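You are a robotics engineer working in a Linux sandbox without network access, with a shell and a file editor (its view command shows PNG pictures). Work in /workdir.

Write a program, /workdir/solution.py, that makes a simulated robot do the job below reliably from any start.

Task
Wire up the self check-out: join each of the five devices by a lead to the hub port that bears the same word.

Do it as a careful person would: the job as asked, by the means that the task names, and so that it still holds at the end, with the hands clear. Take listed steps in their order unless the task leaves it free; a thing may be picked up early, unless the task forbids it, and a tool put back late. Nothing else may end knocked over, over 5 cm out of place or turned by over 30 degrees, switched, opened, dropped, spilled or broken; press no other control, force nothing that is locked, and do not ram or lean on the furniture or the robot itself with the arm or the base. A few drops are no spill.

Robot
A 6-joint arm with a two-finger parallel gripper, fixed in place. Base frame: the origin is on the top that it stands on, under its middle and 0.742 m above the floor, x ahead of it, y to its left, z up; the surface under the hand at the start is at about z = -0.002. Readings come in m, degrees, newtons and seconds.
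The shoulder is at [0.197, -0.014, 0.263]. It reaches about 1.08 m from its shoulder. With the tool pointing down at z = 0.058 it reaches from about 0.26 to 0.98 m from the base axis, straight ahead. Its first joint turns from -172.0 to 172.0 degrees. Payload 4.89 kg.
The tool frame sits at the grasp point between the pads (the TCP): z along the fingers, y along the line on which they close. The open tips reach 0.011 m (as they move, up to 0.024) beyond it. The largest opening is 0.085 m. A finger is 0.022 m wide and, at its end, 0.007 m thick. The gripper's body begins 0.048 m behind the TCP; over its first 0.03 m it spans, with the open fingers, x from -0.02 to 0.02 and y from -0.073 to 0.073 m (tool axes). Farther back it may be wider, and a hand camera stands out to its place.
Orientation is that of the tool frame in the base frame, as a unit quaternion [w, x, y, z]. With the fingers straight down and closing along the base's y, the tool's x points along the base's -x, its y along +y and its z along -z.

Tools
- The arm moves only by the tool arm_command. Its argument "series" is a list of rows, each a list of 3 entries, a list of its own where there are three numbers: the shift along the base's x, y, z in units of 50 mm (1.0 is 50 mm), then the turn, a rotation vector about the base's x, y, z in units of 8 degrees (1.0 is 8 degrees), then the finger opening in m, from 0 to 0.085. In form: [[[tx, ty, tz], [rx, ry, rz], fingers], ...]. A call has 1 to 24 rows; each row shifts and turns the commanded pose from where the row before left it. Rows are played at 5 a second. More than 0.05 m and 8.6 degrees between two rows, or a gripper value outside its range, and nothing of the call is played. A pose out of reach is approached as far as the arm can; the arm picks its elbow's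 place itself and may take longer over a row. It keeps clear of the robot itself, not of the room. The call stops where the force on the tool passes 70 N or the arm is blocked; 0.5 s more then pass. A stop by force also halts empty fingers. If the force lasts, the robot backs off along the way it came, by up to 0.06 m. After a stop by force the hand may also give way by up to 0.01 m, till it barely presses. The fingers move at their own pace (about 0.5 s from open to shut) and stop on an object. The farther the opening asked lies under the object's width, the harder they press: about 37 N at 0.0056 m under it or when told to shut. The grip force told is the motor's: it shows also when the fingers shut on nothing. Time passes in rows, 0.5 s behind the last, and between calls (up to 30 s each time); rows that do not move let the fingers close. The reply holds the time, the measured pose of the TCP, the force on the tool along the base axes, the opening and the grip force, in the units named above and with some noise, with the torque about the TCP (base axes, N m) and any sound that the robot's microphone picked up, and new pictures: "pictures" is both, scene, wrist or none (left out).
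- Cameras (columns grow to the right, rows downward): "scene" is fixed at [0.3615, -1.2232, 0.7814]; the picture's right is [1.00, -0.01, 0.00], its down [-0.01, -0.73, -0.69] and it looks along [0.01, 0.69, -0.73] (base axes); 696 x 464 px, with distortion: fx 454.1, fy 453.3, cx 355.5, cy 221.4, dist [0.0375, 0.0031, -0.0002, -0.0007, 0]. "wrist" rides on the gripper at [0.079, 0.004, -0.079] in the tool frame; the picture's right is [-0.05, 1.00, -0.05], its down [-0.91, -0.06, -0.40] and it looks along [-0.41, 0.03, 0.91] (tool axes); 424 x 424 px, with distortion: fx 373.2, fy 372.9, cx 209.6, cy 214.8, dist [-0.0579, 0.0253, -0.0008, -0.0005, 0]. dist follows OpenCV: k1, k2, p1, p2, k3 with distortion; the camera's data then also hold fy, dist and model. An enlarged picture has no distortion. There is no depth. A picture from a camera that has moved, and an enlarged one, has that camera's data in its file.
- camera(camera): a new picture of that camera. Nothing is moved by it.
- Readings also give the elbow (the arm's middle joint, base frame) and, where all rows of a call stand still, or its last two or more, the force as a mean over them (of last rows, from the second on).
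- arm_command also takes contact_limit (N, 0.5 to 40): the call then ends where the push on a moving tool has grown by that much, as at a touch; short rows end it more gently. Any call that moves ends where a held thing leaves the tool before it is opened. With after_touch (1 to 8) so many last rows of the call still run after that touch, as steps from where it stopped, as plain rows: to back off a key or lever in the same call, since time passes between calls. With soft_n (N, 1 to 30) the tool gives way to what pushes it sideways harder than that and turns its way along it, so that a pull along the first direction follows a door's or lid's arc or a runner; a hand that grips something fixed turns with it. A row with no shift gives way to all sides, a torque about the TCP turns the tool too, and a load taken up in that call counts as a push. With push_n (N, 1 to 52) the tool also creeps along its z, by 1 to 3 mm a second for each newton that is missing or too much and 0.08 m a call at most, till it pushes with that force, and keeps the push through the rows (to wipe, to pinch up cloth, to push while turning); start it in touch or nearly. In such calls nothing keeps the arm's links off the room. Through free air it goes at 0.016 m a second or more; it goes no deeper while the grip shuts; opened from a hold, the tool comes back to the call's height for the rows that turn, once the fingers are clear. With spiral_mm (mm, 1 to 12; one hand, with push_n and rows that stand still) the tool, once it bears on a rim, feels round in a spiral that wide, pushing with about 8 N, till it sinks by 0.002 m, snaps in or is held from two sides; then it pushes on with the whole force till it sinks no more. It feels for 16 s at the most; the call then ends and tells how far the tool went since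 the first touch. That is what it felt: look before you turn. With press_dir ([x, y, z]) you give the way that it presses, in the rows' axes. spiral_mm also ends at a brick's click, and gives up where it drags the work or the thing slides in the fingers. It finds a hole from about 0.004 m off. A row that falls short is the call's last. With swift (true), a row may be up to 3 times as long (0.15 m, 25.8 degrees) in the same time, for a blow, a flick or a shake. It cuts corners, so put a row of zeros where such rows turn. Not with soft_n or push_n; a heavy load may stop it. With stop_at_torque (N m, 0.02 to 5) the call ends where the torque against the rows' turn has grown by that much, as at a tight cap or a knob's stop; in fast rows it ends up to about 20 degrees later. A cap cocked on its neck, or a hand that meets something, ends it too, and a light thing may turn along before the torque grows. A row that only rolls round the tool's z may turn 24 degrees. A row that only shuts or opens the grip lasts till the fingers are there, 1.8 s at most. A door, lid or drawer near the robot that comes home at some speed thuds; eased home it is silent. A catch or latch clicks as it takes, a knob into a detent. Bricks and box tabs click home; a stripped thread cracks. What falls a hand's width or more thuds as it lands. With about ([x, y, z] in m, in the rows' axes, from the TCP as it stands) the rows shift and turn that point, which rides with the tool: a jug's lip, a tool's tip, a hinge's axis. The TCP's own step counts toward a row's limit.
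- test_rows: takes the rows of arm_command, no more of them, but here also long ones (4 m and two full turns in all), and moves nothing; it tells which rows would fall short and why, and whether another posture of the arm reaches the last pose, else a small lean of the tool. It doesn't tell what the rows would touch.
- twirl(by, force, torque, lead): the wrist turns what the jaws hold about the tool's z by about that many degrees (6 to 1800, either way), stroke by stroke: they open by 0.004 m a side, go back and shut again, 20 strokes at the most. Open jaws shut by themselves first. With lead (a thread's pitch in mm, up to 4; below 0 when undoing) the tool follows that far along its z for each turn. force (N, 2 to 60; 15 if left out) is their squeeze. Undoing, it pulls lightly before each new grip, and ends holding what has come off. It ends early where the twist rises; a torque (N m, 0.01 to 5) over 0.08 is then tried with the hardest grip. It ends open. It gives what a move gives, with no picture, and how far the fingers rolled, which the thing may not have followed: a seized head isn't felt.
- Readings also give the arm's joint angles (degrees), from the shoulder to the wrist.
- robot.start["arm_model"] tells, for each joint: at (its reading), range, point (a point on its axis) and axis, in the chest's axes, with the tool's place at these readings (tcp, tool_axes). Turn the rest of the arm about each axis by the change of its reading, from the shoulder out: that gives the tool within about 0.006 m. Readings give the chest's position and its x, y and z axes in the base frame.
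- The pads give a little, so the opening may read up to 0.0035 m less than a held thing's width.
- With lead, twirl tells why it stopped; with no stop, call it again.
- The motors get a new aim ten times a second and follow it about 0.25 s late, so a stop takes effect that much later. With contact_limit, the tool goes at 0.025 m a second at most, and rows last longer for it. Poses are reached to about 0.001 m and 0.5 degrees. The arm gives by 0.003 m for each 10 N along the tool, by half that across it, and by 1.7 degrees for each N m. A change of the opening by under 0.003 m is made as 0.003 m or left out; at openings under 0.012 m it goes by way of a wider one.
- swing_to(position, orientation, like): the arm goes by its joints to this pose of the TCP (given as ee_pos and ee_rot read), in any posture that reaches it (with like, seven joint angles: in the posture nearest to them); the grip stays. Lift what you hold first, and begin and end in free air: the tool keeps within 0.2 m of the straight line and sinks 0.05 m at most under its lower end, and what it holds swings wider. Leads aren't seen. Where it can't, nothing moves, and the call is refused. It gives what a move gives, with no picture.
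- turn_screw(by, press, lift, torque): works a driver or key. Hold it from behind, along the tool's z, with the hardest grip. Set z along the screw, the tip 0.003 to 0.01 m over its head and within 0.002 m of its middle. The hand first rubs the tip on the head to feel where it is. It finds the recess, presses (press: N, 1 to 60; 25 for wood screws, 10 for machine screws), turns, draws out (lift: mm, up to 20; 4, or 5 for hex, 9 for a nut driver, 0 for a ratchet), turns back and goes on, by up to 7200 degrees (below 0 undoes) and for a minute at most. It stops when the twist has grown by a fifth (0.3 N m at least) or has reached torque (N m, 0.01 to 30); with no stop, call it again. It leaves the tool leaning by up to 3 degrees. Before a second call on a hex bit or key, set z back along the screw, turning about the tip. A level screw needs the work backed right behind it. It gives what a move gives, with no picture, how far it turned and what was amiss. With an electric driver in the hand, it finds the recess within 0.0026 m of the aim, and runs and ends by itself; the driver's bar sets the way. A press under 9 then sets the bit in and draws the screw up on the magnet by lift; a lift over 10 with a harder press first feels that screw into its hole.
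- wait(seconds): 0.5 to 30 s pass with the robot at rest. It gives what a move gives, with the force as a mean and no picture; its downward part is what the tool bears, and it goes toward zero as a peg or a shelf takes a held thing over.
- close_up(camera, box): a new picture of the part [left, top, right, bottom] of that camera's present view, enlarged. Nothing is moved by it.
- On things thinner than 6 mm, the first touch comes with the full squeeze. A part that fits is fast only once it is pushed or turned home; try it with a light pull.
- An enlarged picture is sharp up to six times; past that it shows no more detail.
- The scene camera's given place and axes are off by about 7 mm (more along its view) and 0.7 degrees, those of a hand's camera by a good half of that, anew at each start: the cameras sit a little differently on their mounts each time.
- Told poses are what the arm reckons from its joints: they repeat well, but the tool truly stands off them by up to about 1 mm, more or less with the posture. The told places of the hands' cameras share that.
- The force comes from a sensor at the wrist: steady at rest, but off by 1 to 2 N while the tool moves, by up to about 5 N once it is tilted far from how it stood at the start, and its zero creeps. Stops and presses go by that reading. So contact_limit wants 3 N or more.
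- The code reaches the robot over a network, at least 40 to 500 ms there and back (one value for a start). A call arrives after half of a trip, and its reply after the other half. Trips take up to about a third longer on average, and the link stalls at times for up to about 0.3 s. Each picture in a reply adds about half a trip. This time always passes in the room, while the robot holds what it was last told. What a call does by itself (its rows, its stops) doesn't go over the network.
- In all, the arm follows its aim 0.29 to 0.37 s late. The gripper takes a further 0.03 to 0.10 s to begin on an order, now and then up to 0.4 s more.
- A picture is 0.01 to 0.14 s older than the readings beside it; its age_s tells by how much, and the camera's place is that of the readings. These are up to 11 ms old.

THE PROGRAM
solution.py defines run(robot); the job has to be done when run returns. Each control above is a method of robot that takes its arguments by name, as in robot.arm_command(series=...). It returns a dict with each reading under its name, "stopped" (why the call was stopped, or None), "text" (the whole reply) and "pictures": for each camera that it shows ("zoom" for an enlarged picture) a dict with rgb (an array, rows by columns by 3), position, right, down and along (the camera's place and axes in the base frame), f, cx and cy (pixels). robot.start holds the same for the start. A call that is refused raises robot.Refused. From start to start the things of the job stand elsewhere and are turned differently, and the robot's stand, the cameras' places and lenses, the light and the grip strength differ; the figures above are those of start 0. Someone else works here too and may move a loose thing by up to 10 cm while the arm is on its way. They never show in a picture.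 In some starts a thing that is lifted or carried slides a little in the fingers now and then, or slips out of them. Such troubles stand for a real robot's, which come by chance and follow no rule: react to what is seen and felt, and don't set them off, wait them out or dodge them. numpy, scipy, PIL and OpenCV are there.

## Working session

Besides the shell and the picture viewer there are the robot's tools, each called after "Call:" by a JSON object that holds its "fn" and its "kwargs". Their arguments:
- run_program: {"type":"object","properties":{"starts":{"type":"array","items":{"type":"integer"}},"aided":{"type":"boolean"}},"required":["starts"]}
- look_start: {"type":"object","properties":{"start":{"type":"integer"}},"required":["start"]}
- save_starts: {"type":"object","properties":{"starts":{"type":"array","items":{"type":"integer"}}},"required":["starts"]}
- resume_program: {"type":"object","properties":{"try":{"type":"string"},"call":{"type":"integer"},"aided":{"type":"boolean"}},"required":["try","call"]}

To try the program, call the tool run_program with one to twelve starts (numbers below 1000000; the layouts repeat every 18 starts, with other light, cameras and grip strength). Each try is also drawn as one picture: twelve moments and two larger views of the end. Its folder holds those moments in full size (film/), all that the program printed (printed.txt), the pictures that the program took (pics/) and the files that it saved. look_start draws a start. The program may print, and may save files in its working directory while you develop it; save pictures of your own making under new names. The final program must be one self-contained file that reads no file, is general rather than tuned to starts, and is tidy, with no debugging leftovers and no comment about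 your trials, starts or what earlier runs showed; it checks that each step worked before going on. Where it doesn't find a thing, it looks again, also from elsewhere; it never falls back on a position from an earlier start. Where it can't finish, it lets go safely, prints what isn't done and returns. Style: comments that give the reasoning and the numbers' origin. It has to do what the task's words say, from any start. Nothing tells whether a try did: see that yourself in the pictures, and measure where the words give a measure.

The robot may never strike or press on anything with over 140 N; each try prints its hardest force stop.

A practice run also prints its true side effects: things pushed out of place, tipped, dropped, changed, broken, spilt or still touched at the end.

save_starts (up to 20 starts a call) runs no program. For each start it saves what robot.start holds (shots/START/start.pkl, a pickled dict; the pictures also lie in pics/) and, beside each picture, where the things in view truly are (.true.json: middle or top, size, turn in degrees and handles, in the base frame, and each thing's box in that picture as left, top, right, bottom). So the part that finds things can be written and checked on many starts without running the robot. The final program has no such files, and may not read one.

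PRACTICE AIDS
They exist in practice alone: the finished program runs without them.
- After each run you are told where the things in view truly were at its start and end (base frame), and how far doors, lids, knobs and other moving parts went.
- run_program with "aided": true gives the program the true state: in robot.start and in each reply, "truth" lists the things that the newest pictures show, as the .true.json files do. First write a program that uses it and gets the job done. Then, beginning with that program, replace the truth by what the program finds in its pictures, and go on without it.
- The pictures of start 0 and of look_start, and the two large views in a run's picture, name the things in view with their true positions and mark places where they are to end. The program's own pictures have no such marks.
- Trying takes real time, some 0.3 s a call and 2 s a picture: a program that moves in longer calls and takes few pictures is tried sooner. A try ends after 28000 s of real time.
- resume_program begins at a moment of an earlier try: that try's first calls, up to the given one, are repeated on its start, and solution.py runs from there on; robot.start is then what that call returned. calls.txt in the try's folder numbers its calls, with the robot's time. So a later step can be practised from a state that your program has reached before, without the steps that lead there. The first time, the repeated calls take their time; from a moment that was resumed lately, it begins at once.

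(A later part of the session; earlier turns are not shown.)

```bash
cd /workdir && cat src/h_handle.py
```

```text
# ---------------------------------------------------------------- handling a plug

PUSH_STEP = 1.5 * MM    # adds about 5 N where the plug does not move
STIFFNESS = 5000        # N/m: the arm gives by 2 mm for 10 N, about
# Tries at a port: mm sideways and upward, degrees of roll, and the rise in N that tells a stuck nose. A port
# draws the nose in from about 1.3 mm aside and 2 mm above or below. A cord's twist can leave a plug rolled in the pads.
PECKS = ((0, 0, 0, 7), (0, 0, 0, 10), (0, 1.8, 0, 7), (0, -1.8, 0, 7), (0, 0, 6, 10), (0, 0, -6, 10),
         (1.7, 0, 0, 7), (-1.7, 0, 0, 7), (0, 0, 0, 18))


def drawn_off(kin, pose):
    """Where the open fingers go from a plug: up, and back along their length if the arm can."""
    away = pose.shifted(0.015 * UP - 0.025 * pose.R[:, 2])
    return away if kin.workable([away]) else pose.shifted(0.04 * UP)


class Handling:
    """The moves with one plug. While it is held, grip is the tool's frame in the plug's."""

    def __init__(self, arm, lead):
        self.arm, self.lead = arm, lead
        self.grip = None

    @property
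    def plug(self):
        return self.arm.pose @ self.grip.inverse()

    def view_of(self, plug):
        return self.arm.close_up(plug.out(self.lead.middle), 0.085)

    def move(self, poses):
        """Move with the plug, but not against a pull of its cord."""
        for _ in range(3):
            stopped = self.arm.play(poses, contact_limit=7)["stopped"]
            if self.arm.width < 2 * MM:
                raise Trouble("the plug slipped out of the fingers")
            if not stopped:
                return
            poses = poses[np.argmin([np.linalg.norm(pose.out(-0.2 * UP) - self.arm.pose.out(-0.2 * UP)) for pose in poses]):]
        raise Trouble("something holds the plug back")

    def look_again(self, plug, eye):
        """Find a lying plug from just over it, since it may have been moved while the arm was on its way.

        From behind, the camera tells well where the plug lies sideways, but not lengthwise. One that rests on
        a cord is higher than it was taken to be, on the line of sight from the eye that saw it last.
        """
        view, sight = self.view_of(plug), eye - plug.out(self.lead.middle)
        fits = [fit_plug([view], self.lead, plug.shifted(sight * z / sight[2]), (0.15, 1.5, 0, 0, 0, 1), 2 * MM)
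                for z in np.arange(0, 0.025, 3 * MM)]
        best = max(fits, key=lambda fit: fit[1])
        if best[1] > max(0.45, fits[0][1] + 0.25):
            return best[0]
        if fits[0][1] > 0.35 or self.lead.shows_at(plug, view):
            return fits[0][0]
        raise Trouble("the plug is not where it was")

    def take(self, plug, grip, opening, eye):
        arm, lead = self.arm, self.lead
        arm.go_to((plug @ grip).shifted(HOVER * UP), opening)
        arm.play(through([arm.pose] + [(plug @ grip).shifted(0.028 * UP)] * 2, step=0.015))
        plug = self.look_again(plug, eye)
        arm.settle_at((plug @ grip).shifted(0.014 * UP))
        if arm.line(plug @ grip, 0.003, contact_limit=4)["stopped"]:
            arm.shift(0.5 * MM * UP)
        if arm.pose.p[2] - (plug @ grip).p[2] > 5 * MM:
            raise Trouble("a finger came down on something")
        arm.grip(0)
        if arm.width > lead.width + 2 * MM + lead.height * abs(grip.R[2, 1]):       # a cord beside it is caught too
            arm.grip(arm.width + 4 * MM)
            arm.settle_at((plug @ grip).shifted(4 * MM * UP))
            arm.grip(0)
        if arm.width < 2 * MM:
            raise Trouble("the fingers shut on nothing")
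        self.grip = plug.inverse() @ arm.pose

    def carry(self, goal, sidestep=(0, 0)):
        self.move(carrying_way(self.arm.kin.row, self.lead, self.plug, goal, self.grip, sidestep))

    def look_in_hand(self, tolerance):
        """See how the plug sits now. Between the pads it can slide and pitch; less than the tolerance is taken for noise."""
        view, tip = self.view_of(self.plug), [self.lead.nose, 0, 0]
        plug, _ = fit_plug([view], self.lead, self.plug, (1.5, 0.5, 1, 0.1, 3, 0.5), 2 * MM)
        if edge_profiles(view, self.lead, plug, 0.4 * MM)[1].max(1).sum() < 1:
            raise Trouble("the plug sits askew in the fingers")
        _, aside, up = self.plug.into(plug.out(tip))
        self.grip = (plug if abs(up) > tolerance else self.plug @ Pose([0, aside, 0])).inverse() @ self.arm.pose

    def push(self, port, as_far_as, zero, firmness=np.inf):
        """Push in steps, giving way sideways, till the plug is so far in, or home, or stuck. Gives the last force."""
        arm, trail, snaps, past_snap = self.arm, [], self.arm.snaps, 0
        force = np.zeros(3)
        while past_snap < 2 and len(trail) < 40:
            sideways = np.sign(force[1:]) * np.maximum(np.abs(force[1:]) - 1, 0) / STIFFNESS
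            arm.shift(port.R @ [PUSH_STEP, *np.clip(sideways, -0.6 * MM, 0.6 * MM)])
            depth, force = port.into(self.plug.p)[0], (arm.force - zero) @ port.R
            past_snap += arm.snaps > snaps
            trail.append((depth, -force[0]))
            # A plug that goes in moves on as the push grows. One that stands on the housing does not.
            stuck = any(depth - earlier < 0.5 * MM and -force[0] - push > firmness for earlier, push in trail)
            if depth > as_far_as or -force[0] > 48 or stuck and depth < -self.lead.nose + 4 * MM:
                break
        return force

    def ease(self, port, zero):
        """Take the load off the hand, so that it does not spring when the fingers open."""
        for _ in range(5):
            force = (self.arm.force - zero) @ port.R
            if np.linalg.norm(force) < 2.5:
                return
            self.arm.shift(port.R @ force / STIFFNESS * 0.9)

    def insert(self, port, as_far_as):
        """Lower the carried plug before a port and push it in. Gives whether it was heard to snap home."""
        arm, nose = self.arm, self.lead.nose
        self.move([port @ Pose([-nose - 0.006, 0, 0]) @ self.grip] * 2)
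        for count, (y, z, roll, firmness) in enumerate(PECKS):
            self.look_in_hand(0 if count == 1 else 2 * MM)
            before = port @ Pose([-nose - 2 * MM, y * MM, z * MM], turn((1, 0, 0), roll)) @ self.grip
            if roll and not arm.kin.workable([before]):
                continue
            arm.settle_at(before)
            zero, snaps = arm.resting_force(), arm.snaps
            self.push(port, as_far_as, zero, firmness)
            entered = port.into(self.plug.p)[0] > -nose + 4 * MM
            self.ease(port, zero)
            if entered or arm.snaps > snaps:
                return arm.snaps > snaps
            self.move([arm.pose.shifted(-0.005 * port.R[:, 0])])
        raise Trouble("the plug does not go into its port")

    def press_home(self, port):
        """Push on a plug's back, with the fingers round its relief: a stiff port wants more than the pads' friction.

        Gives whether it was heard or felt to be home.
        """
        arm, lead = self.arm, self.lead
        rot = port.R.T @ arm.pose.R
        arm.grip(lead.width + 0.01)
        self.grip = Pose([-lead.body, 0, 0] - rot @ (-PAD_HALF, 0, TIP), rot)
        arm.settle_at(port @ Pose([2 * MM - lead.nose, 0, 0]) @ self.grip)
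        arm.grip(2 * lead.radii[0] - 1 * MM)
        zero, snaps = arm.resting_force(), arm.snaps
        push = -self.push(port, 3 * MM, zero)[0]
        home = arm.snaps > snaps or push > 30 and port.into(self.plug.p)[0] > -2 * MM
        self.ease(port, zero)
        return home

    def release(self):
        self.arm.grip(self.lead.width + 0.01)
        self.grip = None
        self.arm.line(drawn_off(self.arm.kin, self.arm.pose), 0.015)

    def lay_down(self, place):
        self.arm.line(place @ self.grip, 0.005, contact_limit=5)
        self.release()

    def take_anew(self, port, grip):
        """Stand the plug half way in a port, which holds it, and draw it out again in another grip."""
        arm = self.arm
        self.insert(port, -0.45 * self.lead.nose)
        plug = port @ Pose([port.into(self.plug.p)[0], 0, 0])
        arm.grip(0.028)
        self.grip = None
        arm.line(plug @ grip)
        arm.settle_at(plug @ grip)
        arm.grip(0)
        self.grip = grip
        arm.line(port @ Pose([-self.lead.nose - STAND_OFF, 0, 0]) @ grip, 0.003)

    def give_up(self):
        """After a mishap: set down what the fingers may hold, and get them clear."""
        if self.grip and self.arm.width > 2 * MM:
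            row = self.arm.kin.row
            x, _, z = row.into(self.plug.p)
            self.arm.shift(min(0, -self.lead.nose - STAND_OFF - x) * row.R[:, 0], 0.005, contact_limit=20)
            self.arm.shift((self.lead.height / 2 - z) * UP, 0.005, contact_limit=5)
        self.release()
```

```bash
cd /workdir && cat src/i_main.py; cat dev/mf.sh dev/mr.sh dev/t.py
```

```text
# ---------------------------------------------------------------- the job

# Looks for a lost plug, round the table before its port: (ahead, aside, distance, elevation, bearing).
SEARCH = [(ahead, aside, *station) for ahead, *station in (
    (-0.11, 0.33, 85, 0), (-0.07, 0.25, 50, 0), (-0.24, 0.3, 65, 180), (-0.12, 0.26, 50, 90), (-0.12, 0.26, 50, -90))
    for aside in (0, -0.15, 0.15)]


class Wiring:
    """Keeps track of the ten plugs and works till all are in their ports."""

    def __init__(self, arm, pairs):
        self.arm, self.row = arm, arm.kin.row
        arm.kin.housings = housings(pairs, self.row)
        scale = np.ptp(self.row.into([on_hub.p for on_hub, _ in pairs])[:, 1]) / 0.192      # all sizes vary together
        pairs = sorted(pairs, key=lambda pair: np.linalg.norm(pair[0].p - pair[1].p))
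        self.leads, self.ends = [Lead(name, scale) for name in LEADS], []
        for lead in self.leads:         # of two leads of a kind, the shorter gets the nearer device
            pair = next((pair for pair in pairs if pair[0].kind == lead.kind), None)
            if pair is None:
                raise Trouble(f"no ports fit the {lead.name} lead")
            pairs.remove(pair)
            frames = [Pose(port.p, self.row.R) for port in pair]
            self.ends += [End(arm.kin, lead, frame, frames[0]) for frame in frames]
        self.planner = Planner(arm.kin, self.ends)

    def plugs_in(self, view, lead, spot, radius):
        """The lying plugs of a lead that a picture shows, the plainest first. New ones are checked enlarged."""
        ends, found = [end for end in self.ends if end.lead is lead], []
        fits = [fit_lying(view, lead, guess) for guess in plug_guesses(view, lead, spot, radius, self.row, 5)]
        for plug, quality in sorted(fits, key=lambda fit: -fit[1]):
            sight = unit(plug.out(lead.middle) - view.pose.p)
            in_port = any(np.linalg.norm(np.cross(end.port.out(lead.middle) - view.pose.p, sight)) < 0.015
                          for end in ends if end.seated)
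            if quality < 0.55 or in_port or lead.apart(plug, found) < 0.012:
                continue
            if lead.apart(plug, [end.plug for end in ends]) > 2 * MM or np.linalg.norm(plug.p - spot) < 0.03:
                close = self.arm.close_up(plug.out(lead.middle), 0.088)
                plug, quality = fit_lying(close, lead, plug)
                if quality < 0.47 or not lead.shows_at(plug, close) or lead.apart(plug, found) < 0.012:
                    continue
            found.append(plug)
            if len(found) == sum(not end.seated for end in ends):
                break
        return found

    def look_at(self, spot, distance, elevation=85, bearing=0):
        """Look at a part of the table and bring what is known of the lying plugs up to date."""
        self.arm.set_posture(1)
        if not self.arm.aim_camera(spot, stations(self.row, distance, elevation, bearing)):
            return
        view = self.arm.picture()
        self.planner.note_cords(view)
        for lead in self.leads:
            ends = [end for end in self.ends if end.lead is lead and not end.seated]
            if not ends:
                continue
            plugs = self.plugs_in(view, lead, spot, 0.6 * distance)
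            plugs += [end.plug for end in ends
                      if end.plug and np.linalg.norm(end.plug.p - spot) > 0.03 and lead.apart(end.plug, plugs) > 0.02]
            plugs = plugs[:len(ends)]
            for end in ends:
                end.plug = None
            apart = [[np.sum((end.port.p - plug.p) ** 2) for plug in plugs] for end in ends]
            for a, b in zip(*optimize.linear_sum_assignment(apart)):        # this way no lead crosses itself
                ends[a].plug = plugs[b]

    def gap_at(self, end):
        """How far the shoulder of the plug in a port stands off the housing, seen from above; None if no plug shows."""
        self.arm.set_posture(1)
        spot = end.port.out(end.lead.middle)
        for elevation, bearing in ((88, 0), (65, 60), (65, -60)):
            if self.arm.aim_camera(spot, stations(self.row, 0.25, elevation, bearing)):
                view = self.arm.close_up(spot, 0.085)
                plug, quality = search_plug(view, end.lead, end.port @ Pose([-0.004, 0, 0]), (4, 0.9, 0.1, 0, 0.1, 2))
                if quality > 0.5 and end.lead.shows_at(plug, view):
                    return -end.port.into(plug.p)[0]
        return None

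    def inspect(self, end):
        """Look at a port. Unless it is just as it should be, feel for its plug and press that home."""
        gap = self.gap_at(end)
        if (gap is None or gap > 2 * MM) if end.seated else gap is not None:
            hand, pose = Handling(self.arm, end.lead), end.port @ Pose([-0.01, 0, 0]) @ (end.regrip or end.grips[0])
            self.arm.set_posture(end.posture)
            self.arm.go_to(drawn_off(self.arm.kin, pose), end.lead.width + 0.01)
            self.arm.line(pose, 0.01)
            end.seated = hand.press_home(end.port)
            hand.release()
        if end.seated:
            end.plug = None

    def search(self):
        """Look for the plugs whose places are not known. One that was handled may have been left standing in a port."""
        for end in self.ends:
            while not (end.seated or end.plug) and end.looks < len(SEARCH):
                ahead, aside, *station = SEARCH[end.looks]
                end.looks += 1
                self.look_at(self.row.out([ahead, self.row.into(end.port.p)[1] + aside, 0]), *station)
                if end.looks == 1 and end.failed_grips and not end.plug:
                    for other in self.ends:
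                        if other.lead is end.lead and not other.seated:
                            self.inspect(other)

    def carry_out(self, plan):
        end, hand = plan.end, Handling(self.arm, plan.end.lead)
        end.tries, end.looks = end.tries + 1, 0
        self.planner.cord_maps.clear()
        eye = (self.arm.pose @ self.arm.mount).p
        try:
            self.arm.set_posture(plan.posture)
            hand.take(end.plug, plan.grip, plan.opening, eye)
            hand.carry(plan.resting_place or end.first_port, plan.sidestep)
            if plan.resting_place:
                hand.lay_down(plan.resting_place)
                end.plug = plan.resting_place
                return
            if end.regrip:
                hand.take_anew(end.first_port, end.regrip)
                hand.carry(end.port)
            end.plug, end.seated = None, hand.insert(end.port, 3 * MM) or hand.press_home(end.port)
            hand.release()
        except Trouble as trouble:
            print(f"{end.name}: {trouble}")
            if hand.grip:
                end.plug = level_pose([*hand.plug.p[:2], self.row.p[2] + end.lead.height / 2], heading_of(hand.plug.R[:, 0]))
            hand.give_up()
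        if not end.seated:
            end.failed_grips.append(plan.grip)

    def step(self, patient):
        """Get on with one plug. Gives False when there is nothing that can be done."""
        self.search()
        plan = self.planner.choose(patient)
        if not plan:
            return False
        if plan.resting_place:
            self.look_at(plan.resting_place.out(plan.end.lead.middle), 0.33)
        if plan.end.plug:
            spot = plan.end.plug.out(plan.end.lead.middle)
            self.look_at(spot, 0.24)            # cords drag plugs about, so the plan is made anew from a fresh look
            plan = self.planner.choose(patient, plan.end)
            if plan and np.linalg.norm(plan.end.plug.p - spot) < 0.03:
                self.carry_out(plan)
        return True

    def finish(self):
        """Work in rounds, each ending with a look at every port. The last round leaves no port free for another end."""
        for patient in (True, True, False):
            for end in self.ends:
                end.tries = end.looks = 0
            for _ in range(4 * len(self.ends)):
                try:
                    if not self.step(patient):
                        for end in sorted(self.ends, key=lambda end: self.row.into(end.port.p)[1]):
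                            self.inspect(end)
                        break
                except Trouble as trouble:
                    print(trouble)
            if all(end.seated for end in self.ends):
                return


def survey(arm):
    """Find the hub, the ports and their words. Should that fail, it is begun again from where the arm then is."""
    for attempts_left in (2, 1, 0):
        try:
            find_hub(arm)
            calibrate(arm)
            return Wiring(arm, pair_ports(survey_ports(arm), arm.kin.row))
        except Trouble as trouble:
            if not attempts_left:
                raise
            print(f"{trouble}; looking again")


def run(robot):
    arm = Arm(robot)
    try:
        wiring = survey(arm)
    except Trouble as trouble:
        print(f"Not done: {trouble}. No lead has been touched.")
        return
    wiring.finish()
    arm.aim_camera(wiring.row.out([-0.05, 0, 0]), stations(wiring.row, 0.4, 70))        # the hand ends high up and open
    left = [end.name for end in wiring.ends if not end.seated]
    print("Not done: " + ", ".join(left) + "." if left else "All five leads are plugged in at both ends.")
#!/bin/bash
cd /workdir; (cat src/*.py dev/log.py; echo "STATE=None"; cat dev/t.py) > solution.py; python3 -c "import solution"
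#!/bin/bash
cd /workdir; (cat src/*.py dev/log.py dev/model.py; python3 dev/state.py $1 $2; cat dev/t.py) > solution.py; python3 -c "import solution"

np.set_printoptions(suppress=True,linewidth=200,precision=1)
RB=[]; SN=[]; CUR={}
def wrap(cls,name,before=None,after=None):
    f=getattr(cls,name)
    def g(*a,**k):
        if before: before(*a,**k)
        r=f(*a,**k)
        if after: after(r,*a,**k)
        return r
    setattr(cls,name,g)
def pd(P): return None if P is None else (P.p.tolist(),P.R.tolist())
def dif(A,B): D=A.inverse()@B; return np.r_[D.p*1000,np.degrees(to_rotvec(D.R))]
def true_of(lead,P):
    T=[t for t in RB[0].last.get('truth',[]) if t['name']==lead.name+' plug']
    if not T: return ''
    c=P.out([(lead.nose-lead.body-lead.relief)/2,0,0]); t=min(T,key=lambda t:np.linalg.norm(t['centre']-c))
    return 'T %s y%.0f t%.0f'%(((t['centre']-c)@P.R*1000).round(1),(t['yaw']+90-heading_of(P.R[:,0])+180)%360-180,t['tilt'])
def pidx(w,e): return sorted(w.ends,key=lambda e:-w.row.into(e.port.p)[1]).index(e)
def gname(lead,G):
    for c in SQUARE_GRIPS+ROUGH_GRIPS:
        g=side_grip(lead,*c)
        if np.allclose(g.p,G.p) and np.allclose(g.R,G.R): return c
def state(w):
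    a=w.arm
    return dict(cp=a.correction.p.tolist(),cR=a.correction.R.tolist(),table=float(a.kin.table),hp=w.row.p.tolist(),hR=w.row.R.tolist(),
       ports=[(e.lead.kind,e.port.p.tolist()) for e in sorted(w.ends,key=lambda e:-w.row.into(e.port.p)[1])],ends=[(pd(e.plug),bool(e.seated),e.tries) for e in w.ends])
def _b(w,*a):
    RB[0].mark('state',state=state(w)); CUR['steps']=CUR.get('steps',0)+1
    if CUR['steps']>STEPS or RB[0].n>CALLS: raise RuntimeError('CUT')
wrap(Wiring,'step',_b)
def _b(w,plan):
    e=plan.end; RB[0].mark('job',k=pidx(w,e),lead=e.lead.name)
    print('== [%d] %d %s'%(RB[0].n,pidx(w,e),e.lead.name),gname(e.lead,plan.grip),'o%.0f'%((plan.opening-e.lead.width)*1e3),'post',plan.posture,'ss %s'%(plan.sidestep,) if any(plan.sidestep) else '','at',dif(e.port,e.plug)[[0,1,5]].round(),'-> %s'%dif(e.port,plan.resting_place)[[0,1,5]].round() if plan.resting_place else 'FIX' if e.regrip else '')
wrap(Wiring,'carry_out',_b)
wrap(Wiring,'look_at',lambda w,spot,*a,**k:RB[0].mark('look',spot=spot,a=a,state=state(w)))
def _b(h,P): RB[0].mark('view',P=pd(P),lead=h.lead.name,held=h.grip is not None)
def _a(v,h,P): CUR['v']=v; CUR['P']=P
wrap(Handling,'view_of',_b,_a)
def _a(r,h,plug,grip,*a): print('  took',dif(grip.inverse(),h.grip.inverse()),'w %.1f/%.1f'%(h.arm.width*1e3,h.lead.width*1e3),'gf',RB[0].last['grip_force'],'moved',dif(plug,h.plug)[[0,1,2,5]])
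wrap(Handling,'take',None,_a)
def _a(r,h,*a): print('  hand',dif(CUR['P'],h.plug),'q %.2f'%fit_quality(CUR['v'],h.lead,h.plug),'w %.1f'%(h.arm.width*1e3),true_of(h.lead,h.plug))
wrap(Handling,'look_in_hand',None,_a)
def _b(h,*a): CUR['n']=len(RB[0].log)
def _a(r,h,port,far,zero,*a):
    s=''
    for e in RB[0].log[CUR['n']:]:
        if 'ee_pos' not in e.get('out',{}): continue
        o=e['out']; p=port.into((pose_of(o)@h.grip.inverse()).p)*1000; f=(o['ft_force']-zero)@port.R
        if f[0]<-1: s+=' %.1f:%.0f'%(p[0],-f[0])+('(%.0f,%.0f)'%tuple(f[1:]) if abs(f[1:]).max()>3 else '')
        s+='*' if 'snap' in o['text'] else ''
    print('  push',s,'| yz',p[1:])
wrap(Handling,'push',_b,_a)
def resumed(arm):
    S=STATE
    arm.correction=Pose(S['cp'],S['cR']); arm.kin.table=S['table']; arm.kin.row=Pose(S['hp'],S['hR'])
    PP=[Port(k,np.array(p)) for k,p in S['ports']]
    w=Wiring(arm,[(PP[a],PP[b]) for a,b in ((2,1),(3,0),(4,9),(5,8),(6,7))])
    for e,(p,s,t) in zip(w.ends,S.get('ends',[])): e.plug,e.seated,e.tries=p and Pose(*p),s,t
    return w
def _a(r,w,e): print('  gap',pidx(w,e),r and round(r*1000,1),true_of(e.lead,e.port))
wrap(Wiring,'gap_at',lambda w,e:RB[0].mark('gap',k=pidx(w,e),lead=e.lead.name),_a)
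wrap(Handling,'press_home',lambda *a:print('  PRESS HOME'))
_run=run
if STATE: survey=resumed
def run(robot):
    robot=Logged(robot); RB.append(robot)
    if 'arm_model' not in robot.start: robot.start['arm_model']=MODEL
    try: _run(robot)
    except Exception: print(traceback.format_exc())
    robot.save()
    print('.'*2600)
STEPS=30; CALLS=1300
```

```bash
cd /workdir && cat src/c_hub.py src/d_cal.py src/e_ports.py
```

```text
# ---------------------------------------------------------------- finding the hub

HUB_DEPTH, HUB_LENGTH, HUB_HEIGHT = 0.10, 0.26, 0.07


def box_mean(image, heading, x_range, y_range, cell):
    """For each cell of a map, its mean over a turned rectangle placed at that cell."""
    half = int(np.hypot(np.abs(x_range).max(), np.abs(y_range).max()) / cell) + 1
    x, y = np.mgrid[-half:half + 1, -half:half + 1] * cell
    c, s = np.cos(np.radians(heading)), np.sin(np.radians(heading))
    weight = 1.0
    for along, (low, high) in ((c * x + s * y, x_range), (c * y - s * x, y_range)):
        weight = weight * np.clip(np.minimum(along - low, high - along) / cell + 0.5, 0, 1)
    return cv2.filter2D(image, -1, (weight / weight.sum()).astype(np.float32))


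def hub_guesses(view, around, radius, cell, headings):
    """Likely frames of the hub's front foot (x into the hub), the best first."""
    span = np.arange(-radius, radius, cell)
    floor = grid(Pose(around), span, span)
    reach = np.linalg.norm(floor, axis=-1)
    workspace = view.shows(floor) & (reach > 0.3) & (reach < 1.0)
    if not workspace.any():
        return []
    light = view.rgb.max(-1)
    wood = np.percentile(view.sample(floor, light)[workspace], 60)
    stroke = np.ones((int(0.02 / cell) | 1,) * 2)
    layers = [cv2.morphologyEx(view.sample(floor + z * UP, light), cv2.MORPH_OPEN, stroke)
              for z in np.linspace(0.005, HUB_HEIGHT - 0.005, 3)]
    dark = np.clip(1.8 - 2 * np.max(layers, 0) / wood, 0, 1) * view.shows(floor)
    top = view.sample(floor + HUB_HEIGHT * UP, cv2.GaussianBlur(view.rgb.min(-1), (0, 0), 1))
    ground = cv2.morphologyEx(top, cv2.MORPH_OPEN, stroke)
    letters = np.clip(3 * (top - ground) / wood, 0, 1) * (ground < 0.7 * wood)
    half = HUB_LENGTH / 2
    scores = []
    for heading in headings:
        body = box_mean(dark, heading, (0, HUB_DEPTH), (-half, half), cell)
        before = box_mean(dark, heading, (-0.05, 0), (-half, half), cell)
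        name = box_mean(letters, heading, (0.008, 0.032), (-0.8 * half, 0.8 * half), cell)
        blank = box_mean(letters, heading, (0.04, HUB_DEPTH), (-half, half), cell)
        faces_robot = floor @ turn(UP, heading)[:, 0] > 0
        scores.append(np.clip(body - before, 0, 1) * (name - blank) * workspace * faces_robot)
    best, which = np.max(scores, 0), np.argmax(scores, 0)
    guesses = []
    for _ in range(3):
        at = np.unravel_index(best.argmax(), best.shape)
        if best[at] < 0.05:
            break
        guesses.append(level_pose(floor[at], headings[which[at]]))
        best[np.linalg.norm(floor - floor[at], axis=-1) < 0.15] = 0
    return guesses



def find_hub(arm):
    """Find the hub in the scene camera's picture and confirm it from above with the hand camera."""
    around = arm.pose.p * [1, 1, 0]
    for swing in (0, 30, -60):          # the arm itself may be what hides it
        if swing:
            arm.play(arm.kin.joint_way(arm.joints, arm.joints + [swing, 0, 0, 0, 0, 0]))
        for view in (arm.scene_picture, arm.picture):
            for guess in hub_guesses(view(), around, 0.6, 0.005, np.arange(0, 360, 4)):
                arm.kin.row = guess
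                if arm.aim_camera(guess.out([0, 0, 0.03]), stations(guess, 0.42, 70)):
                    headings = heading_of(guess.R[:, 0]) + np.arange(-12, 12.1, 1.5)
                    for hub in hub_guesses(arm.picture(), guess.p, 0.25, 0.003, headings)[:1]:
                        arm.kin.row = hub
                        return
    raise Trouble("the hub is not to be seen")

# ---------------------------------------------------------------- calibrating the hand camera

def table_matches(arm, views, spot, cell):
    """Pixels at which two views show the same bit of wood grain, as (view, view, rays, rays)."""
    span = np.arange(-0.2, 0.2, cell)
    plane = grid(Pose([spot[0], spot[1], arm.kin.table]), span, span)
    grains, usable = [], []
    for view in views:
        shade = np.log(view.sample(plane).sum(-1) + 30)
        grain = cv2.GaussianBlur(shade, (0, 0), 1) - cv2.GaussianBlur(shade, (0, 0), 8)
        grains.append((128 + 127 * np.tanh(grain / 0.08)).astype(np.uint8))
        seen = view.shows(plane) & (view.sample(plane, ndimage.maximum_filter(view.fingers, 45)) == 0)
        flat = ndimage.minimum_filter(np.abs(grain) < 0.2, 15)          # leads and plugs stand out more than wood
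        usable.append(ndimage.minimum_filter(seen & (arm.kin.row.into(plane)[..., 0] < -0.01), 25) & flat)
    matches = []
    for a, b in itertools.combinations(range(len(views)), 2):
        first = cv2.goodFeaturesToTrack(grains[a], 80, 0.01, 12, blockSize=15,
                                        mask=(usable[a] & usable[b]).astype(np.uint8))
        if first is None:
            continue
        second = cv2.calcOpticalFlowPyrLK(grains[a], grains[b], first, None, winSize=(25, 25), maxLevel=2)[0]
        back = cv2.calcOpticalFlowPyrLK(grains[b], grains[a], second, None, winSize=(25, 25), maxLevel=2)[0]
        alike = [cv2.matchTemplate(cv2.getRectSubPix(grains[a], (25, 25), p[0].tolist()),
                                   cv2.getRectSubPix(grains[b], (25, 25), q[0].tolist()),
                                   cv2.TM_CCOEFF_NORMED).item() > 0.8 for p, q in zip(first, second)]
        good = (np.linalg.norm(back - first, axis=-1)[:, 0] < 0.3) & alike
        if good.any():
            rays = [views[k].local_rays(views[k].project(plane[0, 0] + np.pad(at[good, 0, ::-1], ((0, 0), (0, 1))) * cell))
                    for k, at in ((a, first), (b, second))]
            # Wood grain fixes a match across its lines only, so each gets a weight by direction.
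            slopes = np.array([np.reshape(np.gradient(cv2.getRectSubPix(grains[a], (25, 25), p.tolist()) / 1.0), (2, -1))
                               for p in first[good, 0]])
            strength, axes = np.linalg.eigh(slopes @ slopes.swapaxes(1, 2))
            matches.append((a, b, *rays, axes * (strength / strength[:, 1:])[:, None] ** 0.75))
    return matches


def fit_mount(arm, views, spot):
    """Find the camera's true place on the hand and the table's height; gives the median miss and the matches' count."""
    def unpack(x):
        return Pose(x[:3] * MM, from_rotvec(np.radians(x[3:6]))), x[6] * MM

    def misses(x):
        correction, table = unpack(x)
        cameras = [view.told @ correction for view in views]

        def on_table(k, rays):
            rays = rays @ cameras[k].R.T
            return (cameras[k].p + rays * (table - cameras[k].p[2]) / rays[:, 2:])[:, :2]
        height = np.mean([camera.p[2] for camera in cameras]) - table
        return np.concatenate([np.einsum("ni,nij->nj", on_table(a, first) - on_table(b, second), weights).ravel()
                               for a, b, first, second, weights in matches]) / MM * 0.2 / height

    x = np.zeros(7)
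    for cell in (0.0015, 0.001, 0.0007):
        matches = table_matches(arm, views, spot, cell)
        if not matches:
            return np.inf, 0
        x = optimize.least_squares(misses, x, loss="soft_l1", f_scale=0.1).x
        arm.correction, arm.kin.table = unpack(x)
        for view in views:
            view.pose = view.told @ arm.correction
    left = np.abs(misses(x))
    return np.median(left), len(left) // 2



def calibrate(arm):
    """The told place of the hand camera is some millimetres off, too much for a port, and heights differ.

    Both follow from pictures of the same wood grain, taken from several sides and with the camera rolled.
    """
    row, views = arm.kin.row, []
    #         x      y     distance, elevation, bearing, roll
    looks = ((0.0, 0.0, 0.3, 85, 0, 0), (0.06, 0.07, 0.2, 60, 0, -50), (-0.04, 0.07, 0.2, 60, 90, -100),
             (-0.02, -0.07, 0.2, 85, 0, -100), (-0.05, 0.0, 0.2, 60, 180, -40), (0.0, -0.08, 0.2, 60, -90, 30),
             (0.0, 0.08, 0.2, 85, 0, 100), (0.06, -0.06, 0.2, 60, 0, 100))
    for ahead in (-0.2, -0.16):
        for x, y, distance, elevation, bearing, roll in looks:
            if arm.aim_camera(row.out([ahead + x, y, 0]), stations(row, distance, elevation, bearing),
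                              roll * np.array([1, 0.8, 0.6, 0.4])):
                views.append(arm.picture())
        miss, count = fit_mount(arm, views, row.out([ahead, 0, 0]))
        if miss < 0.4 and count > 150:
            row.p[2] = arm.kin.table
            return
    raise Trouble("the hand camera's pictures of the table do not agree")

# ---------------------------------------------------------------- finding the ports

PORT_HEIGHT = 0.038
PORT_SIZES = {"usb": (12.3 * MM, 5.0 * MM), "network": (12.0 * MM, 8.4 * MM), "jack": (4.0 * MM, 4.0 * MM)}


def port_outline(kind, size):
    """Stretches of a port's rim: for each, points (z, y) on it and their outward normals."""
    half = np.array(PORT_SIZES[kind][::-1]) * size / 2
    if kind == "jack":
        angles = np.radians(np.arange(0, 360, 15)).reshape(8, 3)
        normals = np.stack([np.sin(angles), np.cos(angles)], -1)
        return normals * half, normals
    sides = np.repeat([(1, 0), (0, 1), (-1, 0), (0, -1)], 2, 0)[:, None]
    along = np.tile([[0.15, 0.45, 0.75], [-0.15, -0.45, -0.75]], (4, 1))[..., None]
    return (sides + along * sides[..., ::-1]) * half, sides * np.ones_like(along)


def ports_in(view, face, half_width, half_height, cell, kinds=tuple(PORT_SIZES)):
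    """Ports round the origin of an upright face: (kind, point), the plainest first.

    On light and dark housings alike, a port is dark all over and has a lighter rim all round.
    """
    plane = grid(face, np.arange(-half_height, half_height, cell), np.arange(-half_width, half_width, cell), (2, 1))
    shade = cv2.GaussianBlur(np.log(view.sample(plane).mean(-1) + 15), (0, 0), 0.12 * MM / cell)
    seen = ndimage.minimum_filter(view.shows(plane), int(0.014 / cell), mode="constant")

    def moved(image, by):
        return cv2.warpAffine(image, np.array([[1, 0, -by[1] / cell], [0, 1, -by[0] / cell]]), image.shape[::-1])

    scores, forms = [], list(itertools.product(kinds, (0.9, 0.95, 1, 1.05, 1.1)))
    for kind, size in forms:
        points, normals = port_outline(kind, size)
        rim, inner = (np.array([np.mean([moved(shade, at) for at in stretch], 0) for stretch in points + normals * out])
                      for out in (0.25 * MM, -0.5 * MM))
        core = np.ones((np.array(PORT_SIZES[kind][::-1]) * 0.55 / cell).astype(int) | 1)
        contrast = rim - np.maximum(inner, cv2.dilate(shade, core))
        scores.append(np.minimum(contrast.mean(0), 1.5 * contrast.min(0)) * seen)
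    best, which = np.max(scores, 0), np.argmax(scores, 0)
    found = []
    while best.max() > 0.25:
        at = np.unravel_index(best.argmax(), best.shape)
        apart = np.linalg.norm(plane - plane[at], axis=-1)
        weight = np.maximum(best - 0.7 * best[at], 0) * (apart < 1 * MM)
        found.append((forms[which[at]][0], np.average(plane.reshape(-1, 3), 0, weight.ravel())))
        best[:, apart[at[0]] < 0.022] = 0      # letters of the word above it may look like a small port
    return found


def crossing(sightings):
    """The point nearest to some lines of sight (eye, point), and by how much each one misses it."""
    eyes, points = np.array(sightings).swapaxes(0, 1)
    rays = unit(points - eyes)
    across = np.eye(3) - rays[:, :, None] * rays[:, None]
    middle = np.linalg.solve(across.sum(0) + 1e-6 * np.eye(3), np.einsum("nij,nj->i", across, eyes) + 1e-6 * points[-1])
    return middle, np.linalg.norm(np.einsum("nij,nj->ni", across, middle - eyes), axis=1)


class Port:
    """A port's kind and middle, with the pictures and lines of sight that they come from."""

    def __init__(self, kind, point):
        self.kind, self.p = kind, point
        self.sightings, self.views = [], []
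        self.sure = False

    def sight(self, arm):
        """Look at it enlarged from where the camera is, and cross that line of sight with the earlier ones."""
        view = arm.close_up(self.p + 0.008 * UP, 0.075)
        found = ports_in(view, Pose(self.p, arm.kin.row.R), 0.02, 0.012, 0.2 * MM, [self.kind])
        if found:
            self.sightings.append((view.pose.p, found[0][1]))
            self.views.append(view)
            self.p = crossing(self.sightings)[0]
        return bool(found)

    def measure(self, arm):
        """Sight it from both sides, till three lines of sight meet within a millimetre."""
        for elevation, bearing in ((45, -25), (45, 25), (62, 0), (30, 0), (55, 45), (55, -45)):
            if arm.aim_camera(self.p, stations(arm.kin.row, 0.2, elevation, bearing), (150, 180, 210)):
                self.sight(arm)
            if len(self.sightings) >= 3 and bearing >= 0:
                self.p, misses = crossing(self.sightings)
                self.sure = misses.max() < 1 * MM
                if self.sure:
                    return
                if len(misses) > 3:
                    del self.sightings[misses.argmax()], self.views[misses.argmax()]


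def in_line(ports, row, within):
    """The largest set of these ports that lie on one level line."""
    local = row.into(np.reshape([port.p for port in ports], (-1, 3)))
    best = []
    for a, b in itertools.combinations(local, 2):
        off = np.linalg.norm(np.cross(local - a, unit((b - a) * [1, 1, 0])), axis=1)
        best = max(best, [port for port, by in zip(ports, off) if by < within], key=len)
    return best


def survey_ports(arm):
    """The ten ports from left to right. The row's frame is set anew from them."""
    ports = []
    for distance, elevation, count in ((0.24, 40, 9), (0.2, 52, 12), (0.2, 30, 14)):
        row = arm.kin.row
        for y in np.linspace(0.5, -0.5, count) * np.sign(row.into(arm.pose.p)[1]):
            spot = row.out([0, y, PORT_HEIGHT])
            if not arm.aim_camera(spot, stations(row, distance, elevation)):
                continue
            for kind, point in ports_in(arm.close_up(spot, 0.18), Pose(spot, row.R), 0.09, 0.035, 0.3 * MM):
                if all(abs(row.into(point)[1] - row.into(port.p)[1]) > 0.025 for port in ports):
                    ports.append(Port(kind, point))
            for port in ports[:]:
                if not port.sure and abs(row.into(port.p)[1] - y) < 0.2 and arm.lens.shows(port.p, 25):
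                    if not port.sight(arm) and not port.sightings:
                        ports.remove(port)
        for port in ports[::-1]:
            if not port.sure:
                port.measure(arm)
        ports = in_line([port for port in ports if port.sure], row, 4 * MM)
        ports.sort(key=lambda port: -row.into(port.p)[1])
        if len(ports) >= 5:
            x, y, _ = row.into([port.p for port in ports]).T
            slope, ahead = np.polyfit(y, x, 1)
            arm.kin.row = row @ level_pose([ahead, 0, 0], -np.degrees(np.arctan(slope)))
        if len(ports) == 10:
            return ports
    raise Trouble(f"found {len(ports)} ports in place of ten")


# ---------------------------------------------------------------- reading the words

def word_pictures(port, row):
    """The word over a port, seen square on, from its last few pictures. It stands 19 mm over the port's middle."""
    cell = 0.2 * MM
    plane = grid(Pose(port.p, row.R), np.arange(0.009, 0.028, cell), np.arange(-0.023, 0.023, cell), (2, 1))
    shades = [np.log(view.sample(plane).mean(-1) + 15) for view in port.views[-3:]]
    return [cv2.GaussianBlur(shade, (0, 0), 1.5) - cv2.GaussianBlur(shade, (0, 0), 8) for shade in shades]


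def same_word(first, second, row):
    """How alike the words over two ports look, 0 to 1, be they light on dark or dark on light."""
    def alike(a, b):
        return max(np.abs(cv2.matchTemplate(a, cv2.resize(b[12:-12, 15:-15], None, fx=size, fy=size),
                                            cv2.TM_CCOEFF_NORMED)).max() for size in (0.95, 1, 1.05))
    return np.median([alike(a, b) for a, b in itertools.product(word_pictures(first, row), word_pictures(second, row))])


def pair_ports(ports, row):
    """Pairs of a hub port and the device's port that has the same kind and word."""
    by_distance = sorted(ports, key=lambda port: abs(row.into(port.p)[1]))
    on_hub, on_devices = by_distance[:5], by_distance[5:]
    alike = np.array([[same_word(a, b, row) if a.kind == b.kind else 0 for b in on_devices] for a in on_hub])
    chosen = optimize.linear_sum_assignment(alike, maximize=True)
    if alike[chosen].min() == 0:
        raise Trouble("the hub's ports and the devices' do not pair up")
    return [(on_hub[a], on_devices[b]) for a, b in zip(*chosen)]


def housings(pairs, row):
    """Boxes round the hub and round each device, from the places of their ports. No device is over 0.11 m wide."""
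    on_hub, on_devices = row.into([[port.p for port in pair] for pair in pairs])[..., 1].T
    hub = ((0, on_hub.min() - 0.04, -1), (0.2, on_hub.max() + 0.04, 1.06 * HUB_HEIGHT))
    return [hub] + [box for y in on_devices for box in device_boxes(y - 0.055, y + 0.055)]
```

```bash
cd /workdir && cat v/lib.py; cat v/sm.py; cat v/pc.py; cat v/lk.py; cat v/hv.py; cat dev/log.py; ls; ls -d */ | head -50
```

```text
import pickle,glob,os,sys,time
for _f in sorted(glob.glob('/workdir/src/*.py')): exec(compile(open(_f).read(),_f,'exec'))
def load(run,rgb=True):
    d='/workdir/runs/'+run
    L=pickle.load(open(d+'/log.pkl','rb'))
    fs=sorted(glob.glob(d+'/pics/*.png'),key=lambda f:(int(os.path.basename(f).split('_')[0]),f))
    n=sum('pic' in e for e in L); off=len(fs)-n
    k=0
    for e in L:
        if 'pic' in e: e['file']=fs[off+k]; k+=1
    return L
def view(e,corr=None):
    p=dict(list(e['out']['pictures'].values())[0]); p['rgb']=cv2.imread(e['file'])[...,::-1]
    return View(p,corr or Pose())
def save(ims,n,f='v/a.png',sc=1):
    ims=[np.dstack([i]*3) if i.ndim==2 else i for i in ims]
    H=max(i.shape[0] for i in ims)+2;W=max(i.shape[1] for i in ims)+2
    m=np.zeros(((len(ims)+n-1)//n*H,n*W,3),np.uint8)
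    for k,i in enumerate(ims): m[k//n*H:k//n*H+i.shape[0],k%n*W:k%n*W+i.shape[1]]=np.clip(i,0,255)
    if sc!=1: m=cv2.resize(m,None,fx=sc,fy=sc,interpolation=cv2.INTER_AREA)
    cv2.imwrite('/workdir/'+f,m[...,::-1])
np.set_printoptions(suppress=True,linewidth=200,precision=3)
def survey_run(i): return os.path.basename(sorted(glob.glob(f'/workdir/runs/009_start{i}')+glob.glob(f'/workdir/runs/010_start{i}'))[0])
def state_of(L): return [e for e in L if e['name']=='mark' and e['tag']=='state'][-1]
class Rep:
    def __init__(s,L): s.start=L[0]['out']; s.L=L
    def camera(s,camera):
        e=[e for e in s.L if 'pic' in e and 'wrist' in e['out']['pictures']][0]; p=dict(e['out']['pictures']['wrist']); p['rgb']=cv2.imread(e['file']); return {'pictures':{'wrist':p}}
KIND={'grey':'usb','black':'usb','blue':'network','yellow':'network','red':'jack'}
DIM={'usb':np.array((9,17,10.5,48))*MM,'network':np.array((12.5,15.5,12.5,52))*MM,'jack':np.array((13.5,11.5,11.5,53))*MM}
def world(i):
    L=load(survey_run(i)); S=state_of(L)['data']['state']; arm=Arm(Rep(L))
    arm.correction=Pose(S['cp'],S['cR']); arm.kin.table=S['table']; arm.kin.row=Pose(S['hp'],S['hR'])
    ports=[(k,Pose(p,S['hR'])) for k,p in S['ports']]
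    sc=np.linalg.norm(ports[2][1].p-ports[6][1].p)/0.192
    PP=[Port(k,p.p) for k,p in ports]; arm.kin.housings=housings([(PP[a],PP[b]) for a,b in ((2,1),(3,0),(4,9),(5,8),(6,7))],arm.kin.row)
    T={}
    for x in L:
        for t in x.get('out',{}).get('truth',[]):
            if 'plug' in t['name']: T[(t['name'],)+tuple(np.round(t['centre'],3))]=t
    U=[]
    for t in T.values():
        if not any(u['name']==t['name'] and np.linalg.norm(np.subtract(u['centre'],t['centre']))<0.005 for u in U): U.append(t)
    return L,arm,ports,sc,U
def tplug(arm,t,sc):
    d=DIM[KIND[t['name'].split()[0]]]*sc
    return level_pose([*t['centre'][:2],arm.kin.table+d[2]/2],t['yaw']+90)@Pose([d[3]/2-d[0],0,0])
def hview(arm,L,e):
    k=[i for i,x in enumerate(L) if x is e][0]
    while 'ee_pos' not in L[k].get('out',{}): k-=1
    arm.note(L[k]['out'])
    p=dict(list(e['out']['pictures'].values())[0]); p['rgb']=cv2.imread(e['file'])[...,::-1]
    return arm.hand_view(p)
def draw(v,lead,P,im=None,col=(255,0,255)):
    im=v.rgb.astype(np.uint8).copy() if im is None else im
    for p in v.project(P.out(lead.outline(P.into(v.pose.p))[0])): cv2.circle(im,(int(p[0]*16),int(p[1]*16)),20,col,-1,cv2.LINE_AA,4)
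    return im
def tpl(arm,t,lead): return level_pose([*t['centre'][:2],arm.kin.table+lead.height/2],t['yaw']+90)@Pose([(lead.body+lead.relief-lead.nose)/2,0,0])
def diff(A,B): D=A.inverse()@B; return np.r_[D.p*1000,np.degrees(to_rotvec(D.R))]
import sys,glob,re
for d in sorted(glob.glob('/workdir/runs/%s*'%sys.argv[1]),key=lambda d:int(d.split('start')[1])):
    T=[l.rstrip() for l in open(d+'/printed.txt') if not l.startswith('...') and l.strip()]
    n=int(d.split('start')[1]); out=[]; seq=''; job=None; shown=False; gf=''
    for l in T:
        odd=False
        if l.startswith('=='):
            job=l; shown=False; seq+=' '+l.split()[2]+('>' if '->' in l else 'F' if 'FIX' in l else '')+('s' if ' ss ' in l else ''); fix='FIX' in l; continue
        f=lambda s:[float(x) for x in re.findall(r'-?\d+\.?\d*',s)]
        if l.startswith('  took'):
            v=f(l); gf=v[8]; odd=abs(v[2])>2 or abs(v[6]-v[7])>0.6 or abs(v[10])>1.2 or abs(v[11])>1
        elif l.startswith('  hand'):
            v=f(l); odd=abs(v[2])>0.5 or len(v)>9 and (abs(v[8])>2.5 or abs(v[10])>2 or abs(v[12]-90)>3)
        elif l.startswith('  push'):
            odd='*' not in l and not fix; fix=False
        elif l.startswith('  gap'):
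            v=f(l); odd=('None' in l)!=(len(v)>4 and abs(v[-3])>10) or 'None' not in l and (abs(v[1])>1.3 or len(v)>4 and (abs(v[-2])>2 or abs(v[-1]-90)>3))
        else: odd=True
        if odd:
            if job and not shown and not l.startswith(('  gap','All','Not done')): out.append(job); shown=True
            out.append(l)
    print('###',n,'L%d'%(n%18),'gf',gf,seq)
    for l in out[:int(sys.argv[2]) if len(sys.argv)>2 else 30]: print(re.sub(' +',' ',l)[:170].replace('All five leads are plugged in at both ends.','OK'))
exec(open('/workdir/v/hv.py').read())
L,arm,ports,sc=run_arm(sys.argv[1]); ims=[]
want=[]
for a in sys.argv[2:]:
    lo,_,hi=a.partition('-'); want+=range(int(lo),int(hi or lo)+1)
for i,e in enumerate(L):
    if 'pic' in e and e['call'] in want:
        v=hview(arm,L,e); m=L[i-1]
        im=draw(v,Lead(m['data']['lead'],sc),Pose(*m['data']['P'])) if m['name']=='mark' and m['tag']=='view' else v.rgb.astype(np.uint8).copy()
        cv2.putText(im,str(e['call']),(5,25),0,0.9,(255,255,255),2); ims.append(im)
n=len(ims); save(ims,min(n,4 if n<=12 else 6),sc=0.75 if n<=12 else 0.5)
exec(open('/workdir/v/hv.py').read())
L,arm,ports,sc=run_arm(sys.argv[1]); row=arm.kin.row; lo,hi=int(sys.argv[2]),int(sys.argv[3])
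names=[n for n in LEADS for _ in (0,1)]; last=None; ims=[]
for i,e in enumerate(L):
    if not lo<=e['call']<=hi: continue
    if e['name']=='mark' and 'state' in e['data']:
        s=' '.join(n[:3]+(':in' if st else ':-' if p is None else '%s'%np.r_[row.into(p[0])[:2]*1000,heading_of(row.R.T@np.array(p[1])[:,0])].round().astype(int).tolist()).replace(' ','') for n,(p,st,t) in zip(names,e['data']['state']['ends']))
        if s!=last: print(e['call'],e['tag'],s)
        last=s
    if 'pic' in e and e['tag']=='look':
        im=hview(arm,L,e).rgb.astype(np.uint8).copy(); cv2.putText(im,str(e['call']),(5,25),0,0.9,(255,255,255),2); ims.append(im)
if ims: save(ims,6,sc=0.5)
exec(open('/workdir/v/lib.py').read())
def run_arm(run):
    L=load(run); S=[e for e in L if e['name']=='mark' and e['tag']=='state'][0]['data']['state']
    if 'arm_model' not in L[0]['out']:
        d={}; exec(open('/workdir/dev/model.py').read(),d); L[0]['out']['arm_model']=d['MODEL']
    arm=Arm(Rep(L)); arm.correction=Pose(S['cp'],S['cR']); arm.kin.table=S['table']; arm.kin.row=Pose(S['hp'],S['hR'])
    ports=[Pose(p,S['hR']) for k,p in S['ports']]; sc=np.linalg.norm(ports[2].p-ports[6].p)/0.192
    return L,arm,ports,sc
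def marked_views(run,tag='view'):
    L,arm,ports,sc=run_arm(run)
    for i,e in enumerate(L):
        if e['name']=='mark' and e['tag']==tag:
            yield e,hview(arm,L,L[i+1]),Lead(e['data']['lead'],sc),Pose(*e['data']['P']),L[i+1]['out'].get('truth',[]),arm
if __name__=='__main__' and sys.argv[0].endswith('hv.py'):
    lo,hi=int(sys.argv[2]),int(sys.argv[3]); ims=[]
    for e,v,lead,P,T,arm in marked_views(sys.argv[1]):
        if lo<=e['call']<=hi and (len(sys.argv)<5 or e['data']['held']):
            im=draw(v,lead,P); cv2.putText(im,str(e['call']),(5,20),0,0.7,(255,255,255),2); ims.append(im)
    save(ims,4,sc=0.75)

import pickle, time, traceback
class Logged:
    def __init__(s,robot):
        s._r=robot; s.start=robot.start; s.Refused=robot.Refused; s.log=[]; s.n=0; s.npic=len(robot.start['pictures']); s.tag=''
        s.log.append(dict(call=0,name='start',tag='',out=s._strip(robot.start)))
    def _strip(s,o):
        o=dict(o); o['pictures']={c:{k:v for k,v in p.items() if k!='rgb'} for c,p in o.get('pictures',{}).items()}; return o
    def __getattr__(s,name):
        def f(**k):
            o=getattr(s._r,name)(**k); s.n+=1
            e=dict(call=s.n,name=name,args=k,tag=s.tag,out=s._strip(o))
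            for c,p in o.get('pictures',{}).items():
                e['pic']=s.npic; s.npic+=1
            s.log.append(e); s.last=o
            return o
        return f
    def mark(s,tag,**k):
        s.tag=tag; s.log.append(dict(call=s.n,name='mark',tag=tag,data=k))
    def save(s): pickle.dump(s.log,open('log.pkl','wb'))
dev
pics
runs
shots
solution.py
src
start0
v
dev/
pics/
runs/
shots/
src/
start0/
v/
```

```bash
cd /workdir && export OMP_NUM_THREADS=1 OPENBLAS_NUM_THREADS=1; python3 v/sm.py 021 12 | cut -c1-170; ls runs/021_start29
```

```text
### 19 L1 gf 33.8  1 6 5 8 7 3 2 0 4 9> 9
== [277] 8 blue (25, 0) o4 post 1 at [-55. 58. 12.]
 hand [ 0. -0. 0. -0. -0. 0.] q 0.33 w 15.5 T [ 0.7 -0.5 -1.2] y-0 t94
 gap 7 -2.7 T [ 0. -0.3 1. ] y-0 t89
 gap 6 -1.4 T [ 0.3 -0. -0.3] y-0 t90
OK
### 20 L2 gf 35.9  2 1 6 7 5 8 3 0 4 9> 9
OK
### 23 L5 gf 25.7  1 6 7 5 3 2 4 8 0> 0 9> 9
== [421] 0 black (0, 0, 8, 0) o6 post 1 at [-15. 9. -13.] -> [-40. -11. 25.]
 took [ 0.2 -0. 0.1 -0.1 -0. -0. ] w 17.6/17.0 gf 25.4 moved [-0.1 0.6 0. 1. ]
OK
### 24 L6 gf 45.2  9F 2 1 6 5 3 0 8 7 4s
 gap 8 -1.4 T [ 0.5 -1. 0.1] y-1 t90
 gap 6 -1.7 T [ 0.2 -0.7 -0.1] y0 t90
OK
### 25 L7 gf 30.2  2 1 6 7 8 3 4 5 9 0
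== [231] 7 red (25, 0) o3 post 1 at [-18. 13. 5.]
 took [ 0. -0.6 0.6 -0.3 0.2 -0.1] w 12.0/11.8 gf 30.2 moved [-0.3 -0.7 3. -1.2]
 hand [ 0. -0. 0. -0. 0. -0.] q 0.00 w 12.0 T [ 0.2 0.9 -2.2] y-1 t90
 push -14.0:4 -14.0:6 -13.9:14 | yz [ 0.1 -0.5]
 push -14.3:2 -14.4:6 -14.4:9 -14.3:15 | yz [ 0.5 -0.5]
== [328] 3 black (25, 0) o3 post 1 at [-45. -32. -44.]
 push -8.7:6 -8.6:9 | yz [-0.7 0. ]
 gap 6 -1.8 T [ 0.4 0.4 -0.2] y-1 t90
 gap 3 -1.4 T [-0.1 0.3 -0.1] y-1 t91
OK
### 26 L8 gf 38.2  9> 9> 9F 2 1 6 7 8 3 0 5 4>s 4
== [546] 4 yellow (-5, 26, 0, 0) o3 post 1 ss (-0.03, 0.012) at [-12. -82. -7.] -> [-40. -2. 25.]
 took [-0.2 -0.4 -0.6 -0.1 -0.2 -0.2] w 7.2/14.9 gf 38.6 moved [ 0. -0.4 0. -0.2]
OK
### 29 L11 gf 28.4  1 6 7 5 8 9 2 3 0> 0
== [118] 1 grey (15, 0) o3 post 1 at [-152. 3. 24.]
 hand [-0. -0.4 1.9 -0. -5.4 0.2] q 0.91 w 17.3 T [ 0.2 -0.1 -1.3] y1 t90
 push -8.1:4 -8.1:9 | yz [-0.3 -0.2]
 hand [ 0.2 0.1 0.5 -0. -1.1 -0. ] q 0.91 w 17.3 T [ 0.1 0. -1. ] y0 t85
 push -8.0:4 -7.9:7 -7.9:12 | yz [ 0.4 -0.4]
 hand [-0. 0.2 0. -0. -0. 0. ] q 0.87 w 17.3 T [-0.6 0.1 -1.6] y1 t84
 gap 6 -1.5 T [ 1.2 -0.3 -0.7] y1 t90
 gap 8 -1.7 T [ 1.2 -0.9 -1. ] y-0 t90
 gap 8 -1.6 T [ 1.2 -0.9 -1. ] y-0 t90
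 gap 6 -1.7 T [ 1.2 -0.3 -0.7] y1 t90
Not done: the yellow lead at the hub.
### 30 L12 gf 30.6  2 1 6 7 5 8 3 9 4s
 gap 8 -1.4 T [-0.7 -0.3 -0.8] y-0 t91
 gap 5 -1.5 T [-0.4 0.1 -0.8] y-0 t91
 gap 3 0.8 T [-1.4 -1.6 -1.7] y5 t94
 gap 3 -0.7 T [-1.4 -1.6 -1.7] y5 t94
 gap 5 -1.4 T [-0.4 0.1 -0.8] y-0 t91
 gap 3 -0.4 T [-1.4 -1.6 -1.7] y5 t94
Not done: the black lead at its device.
### 31 L13 gf 29.4  2 1 7 5 6 8 3 0 4 9> 9
== [447] 9 yellow (0, 0, -8, 0) o6 post 1 at [-48. -16. -10.] -> [-40. 24. 25.]
 took [-0. -0. -0.5 0.2 -0.3 0. ] w 16.4/15.5 gf 29.5 moved [ 0.1 0. 0. -0.3]
 gap 6 -1.5 T [ 0.8 -0.2 0.2] y1 t89
 gap 3 -1.4 T [ 0.9 0.3 -0.8] y1 t90
OK
### 32 L14 gf 37.8  2 1 6 7
== [284] 7 red (25, 0) o3 post 1 at [-58. 1. -18.]
Traceback (most recent call last):
 File "solution.py", line 1681, in run
 try: _run(robot)
 ~~~~^^^^^^^
 File "solution.py", line 1588, in run
 wiring.finish()
 ~~~~~~~~~~~~~^^
 File "solution.py", line 1558, in finish
 if not self.step(patient):
 ~~~~~~~~~^^^^^^^^^
 File "solution.py", line 1619, in g
### 34 L16 gf 26.4  2 1 6 7 5 8 3 0 4 9
OK
### 35 L17 gf 24.4  1 6 7 5 8 3 2 0 4 9> 9
== [385] 0 black (40, 0) o3 post 1 at [-137. 24. 21.]
 push -7.8:2 -7.7:6 -7.5:7 -7.5:12(-6,3) | yz [0.6 0.5]
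 gap 8 -1.4 T [ 0.5 0.4 -0.4] y1 t90
OK
calls.txt
film
film.png
log.pkl
pics
printed.txt
solution.py
```

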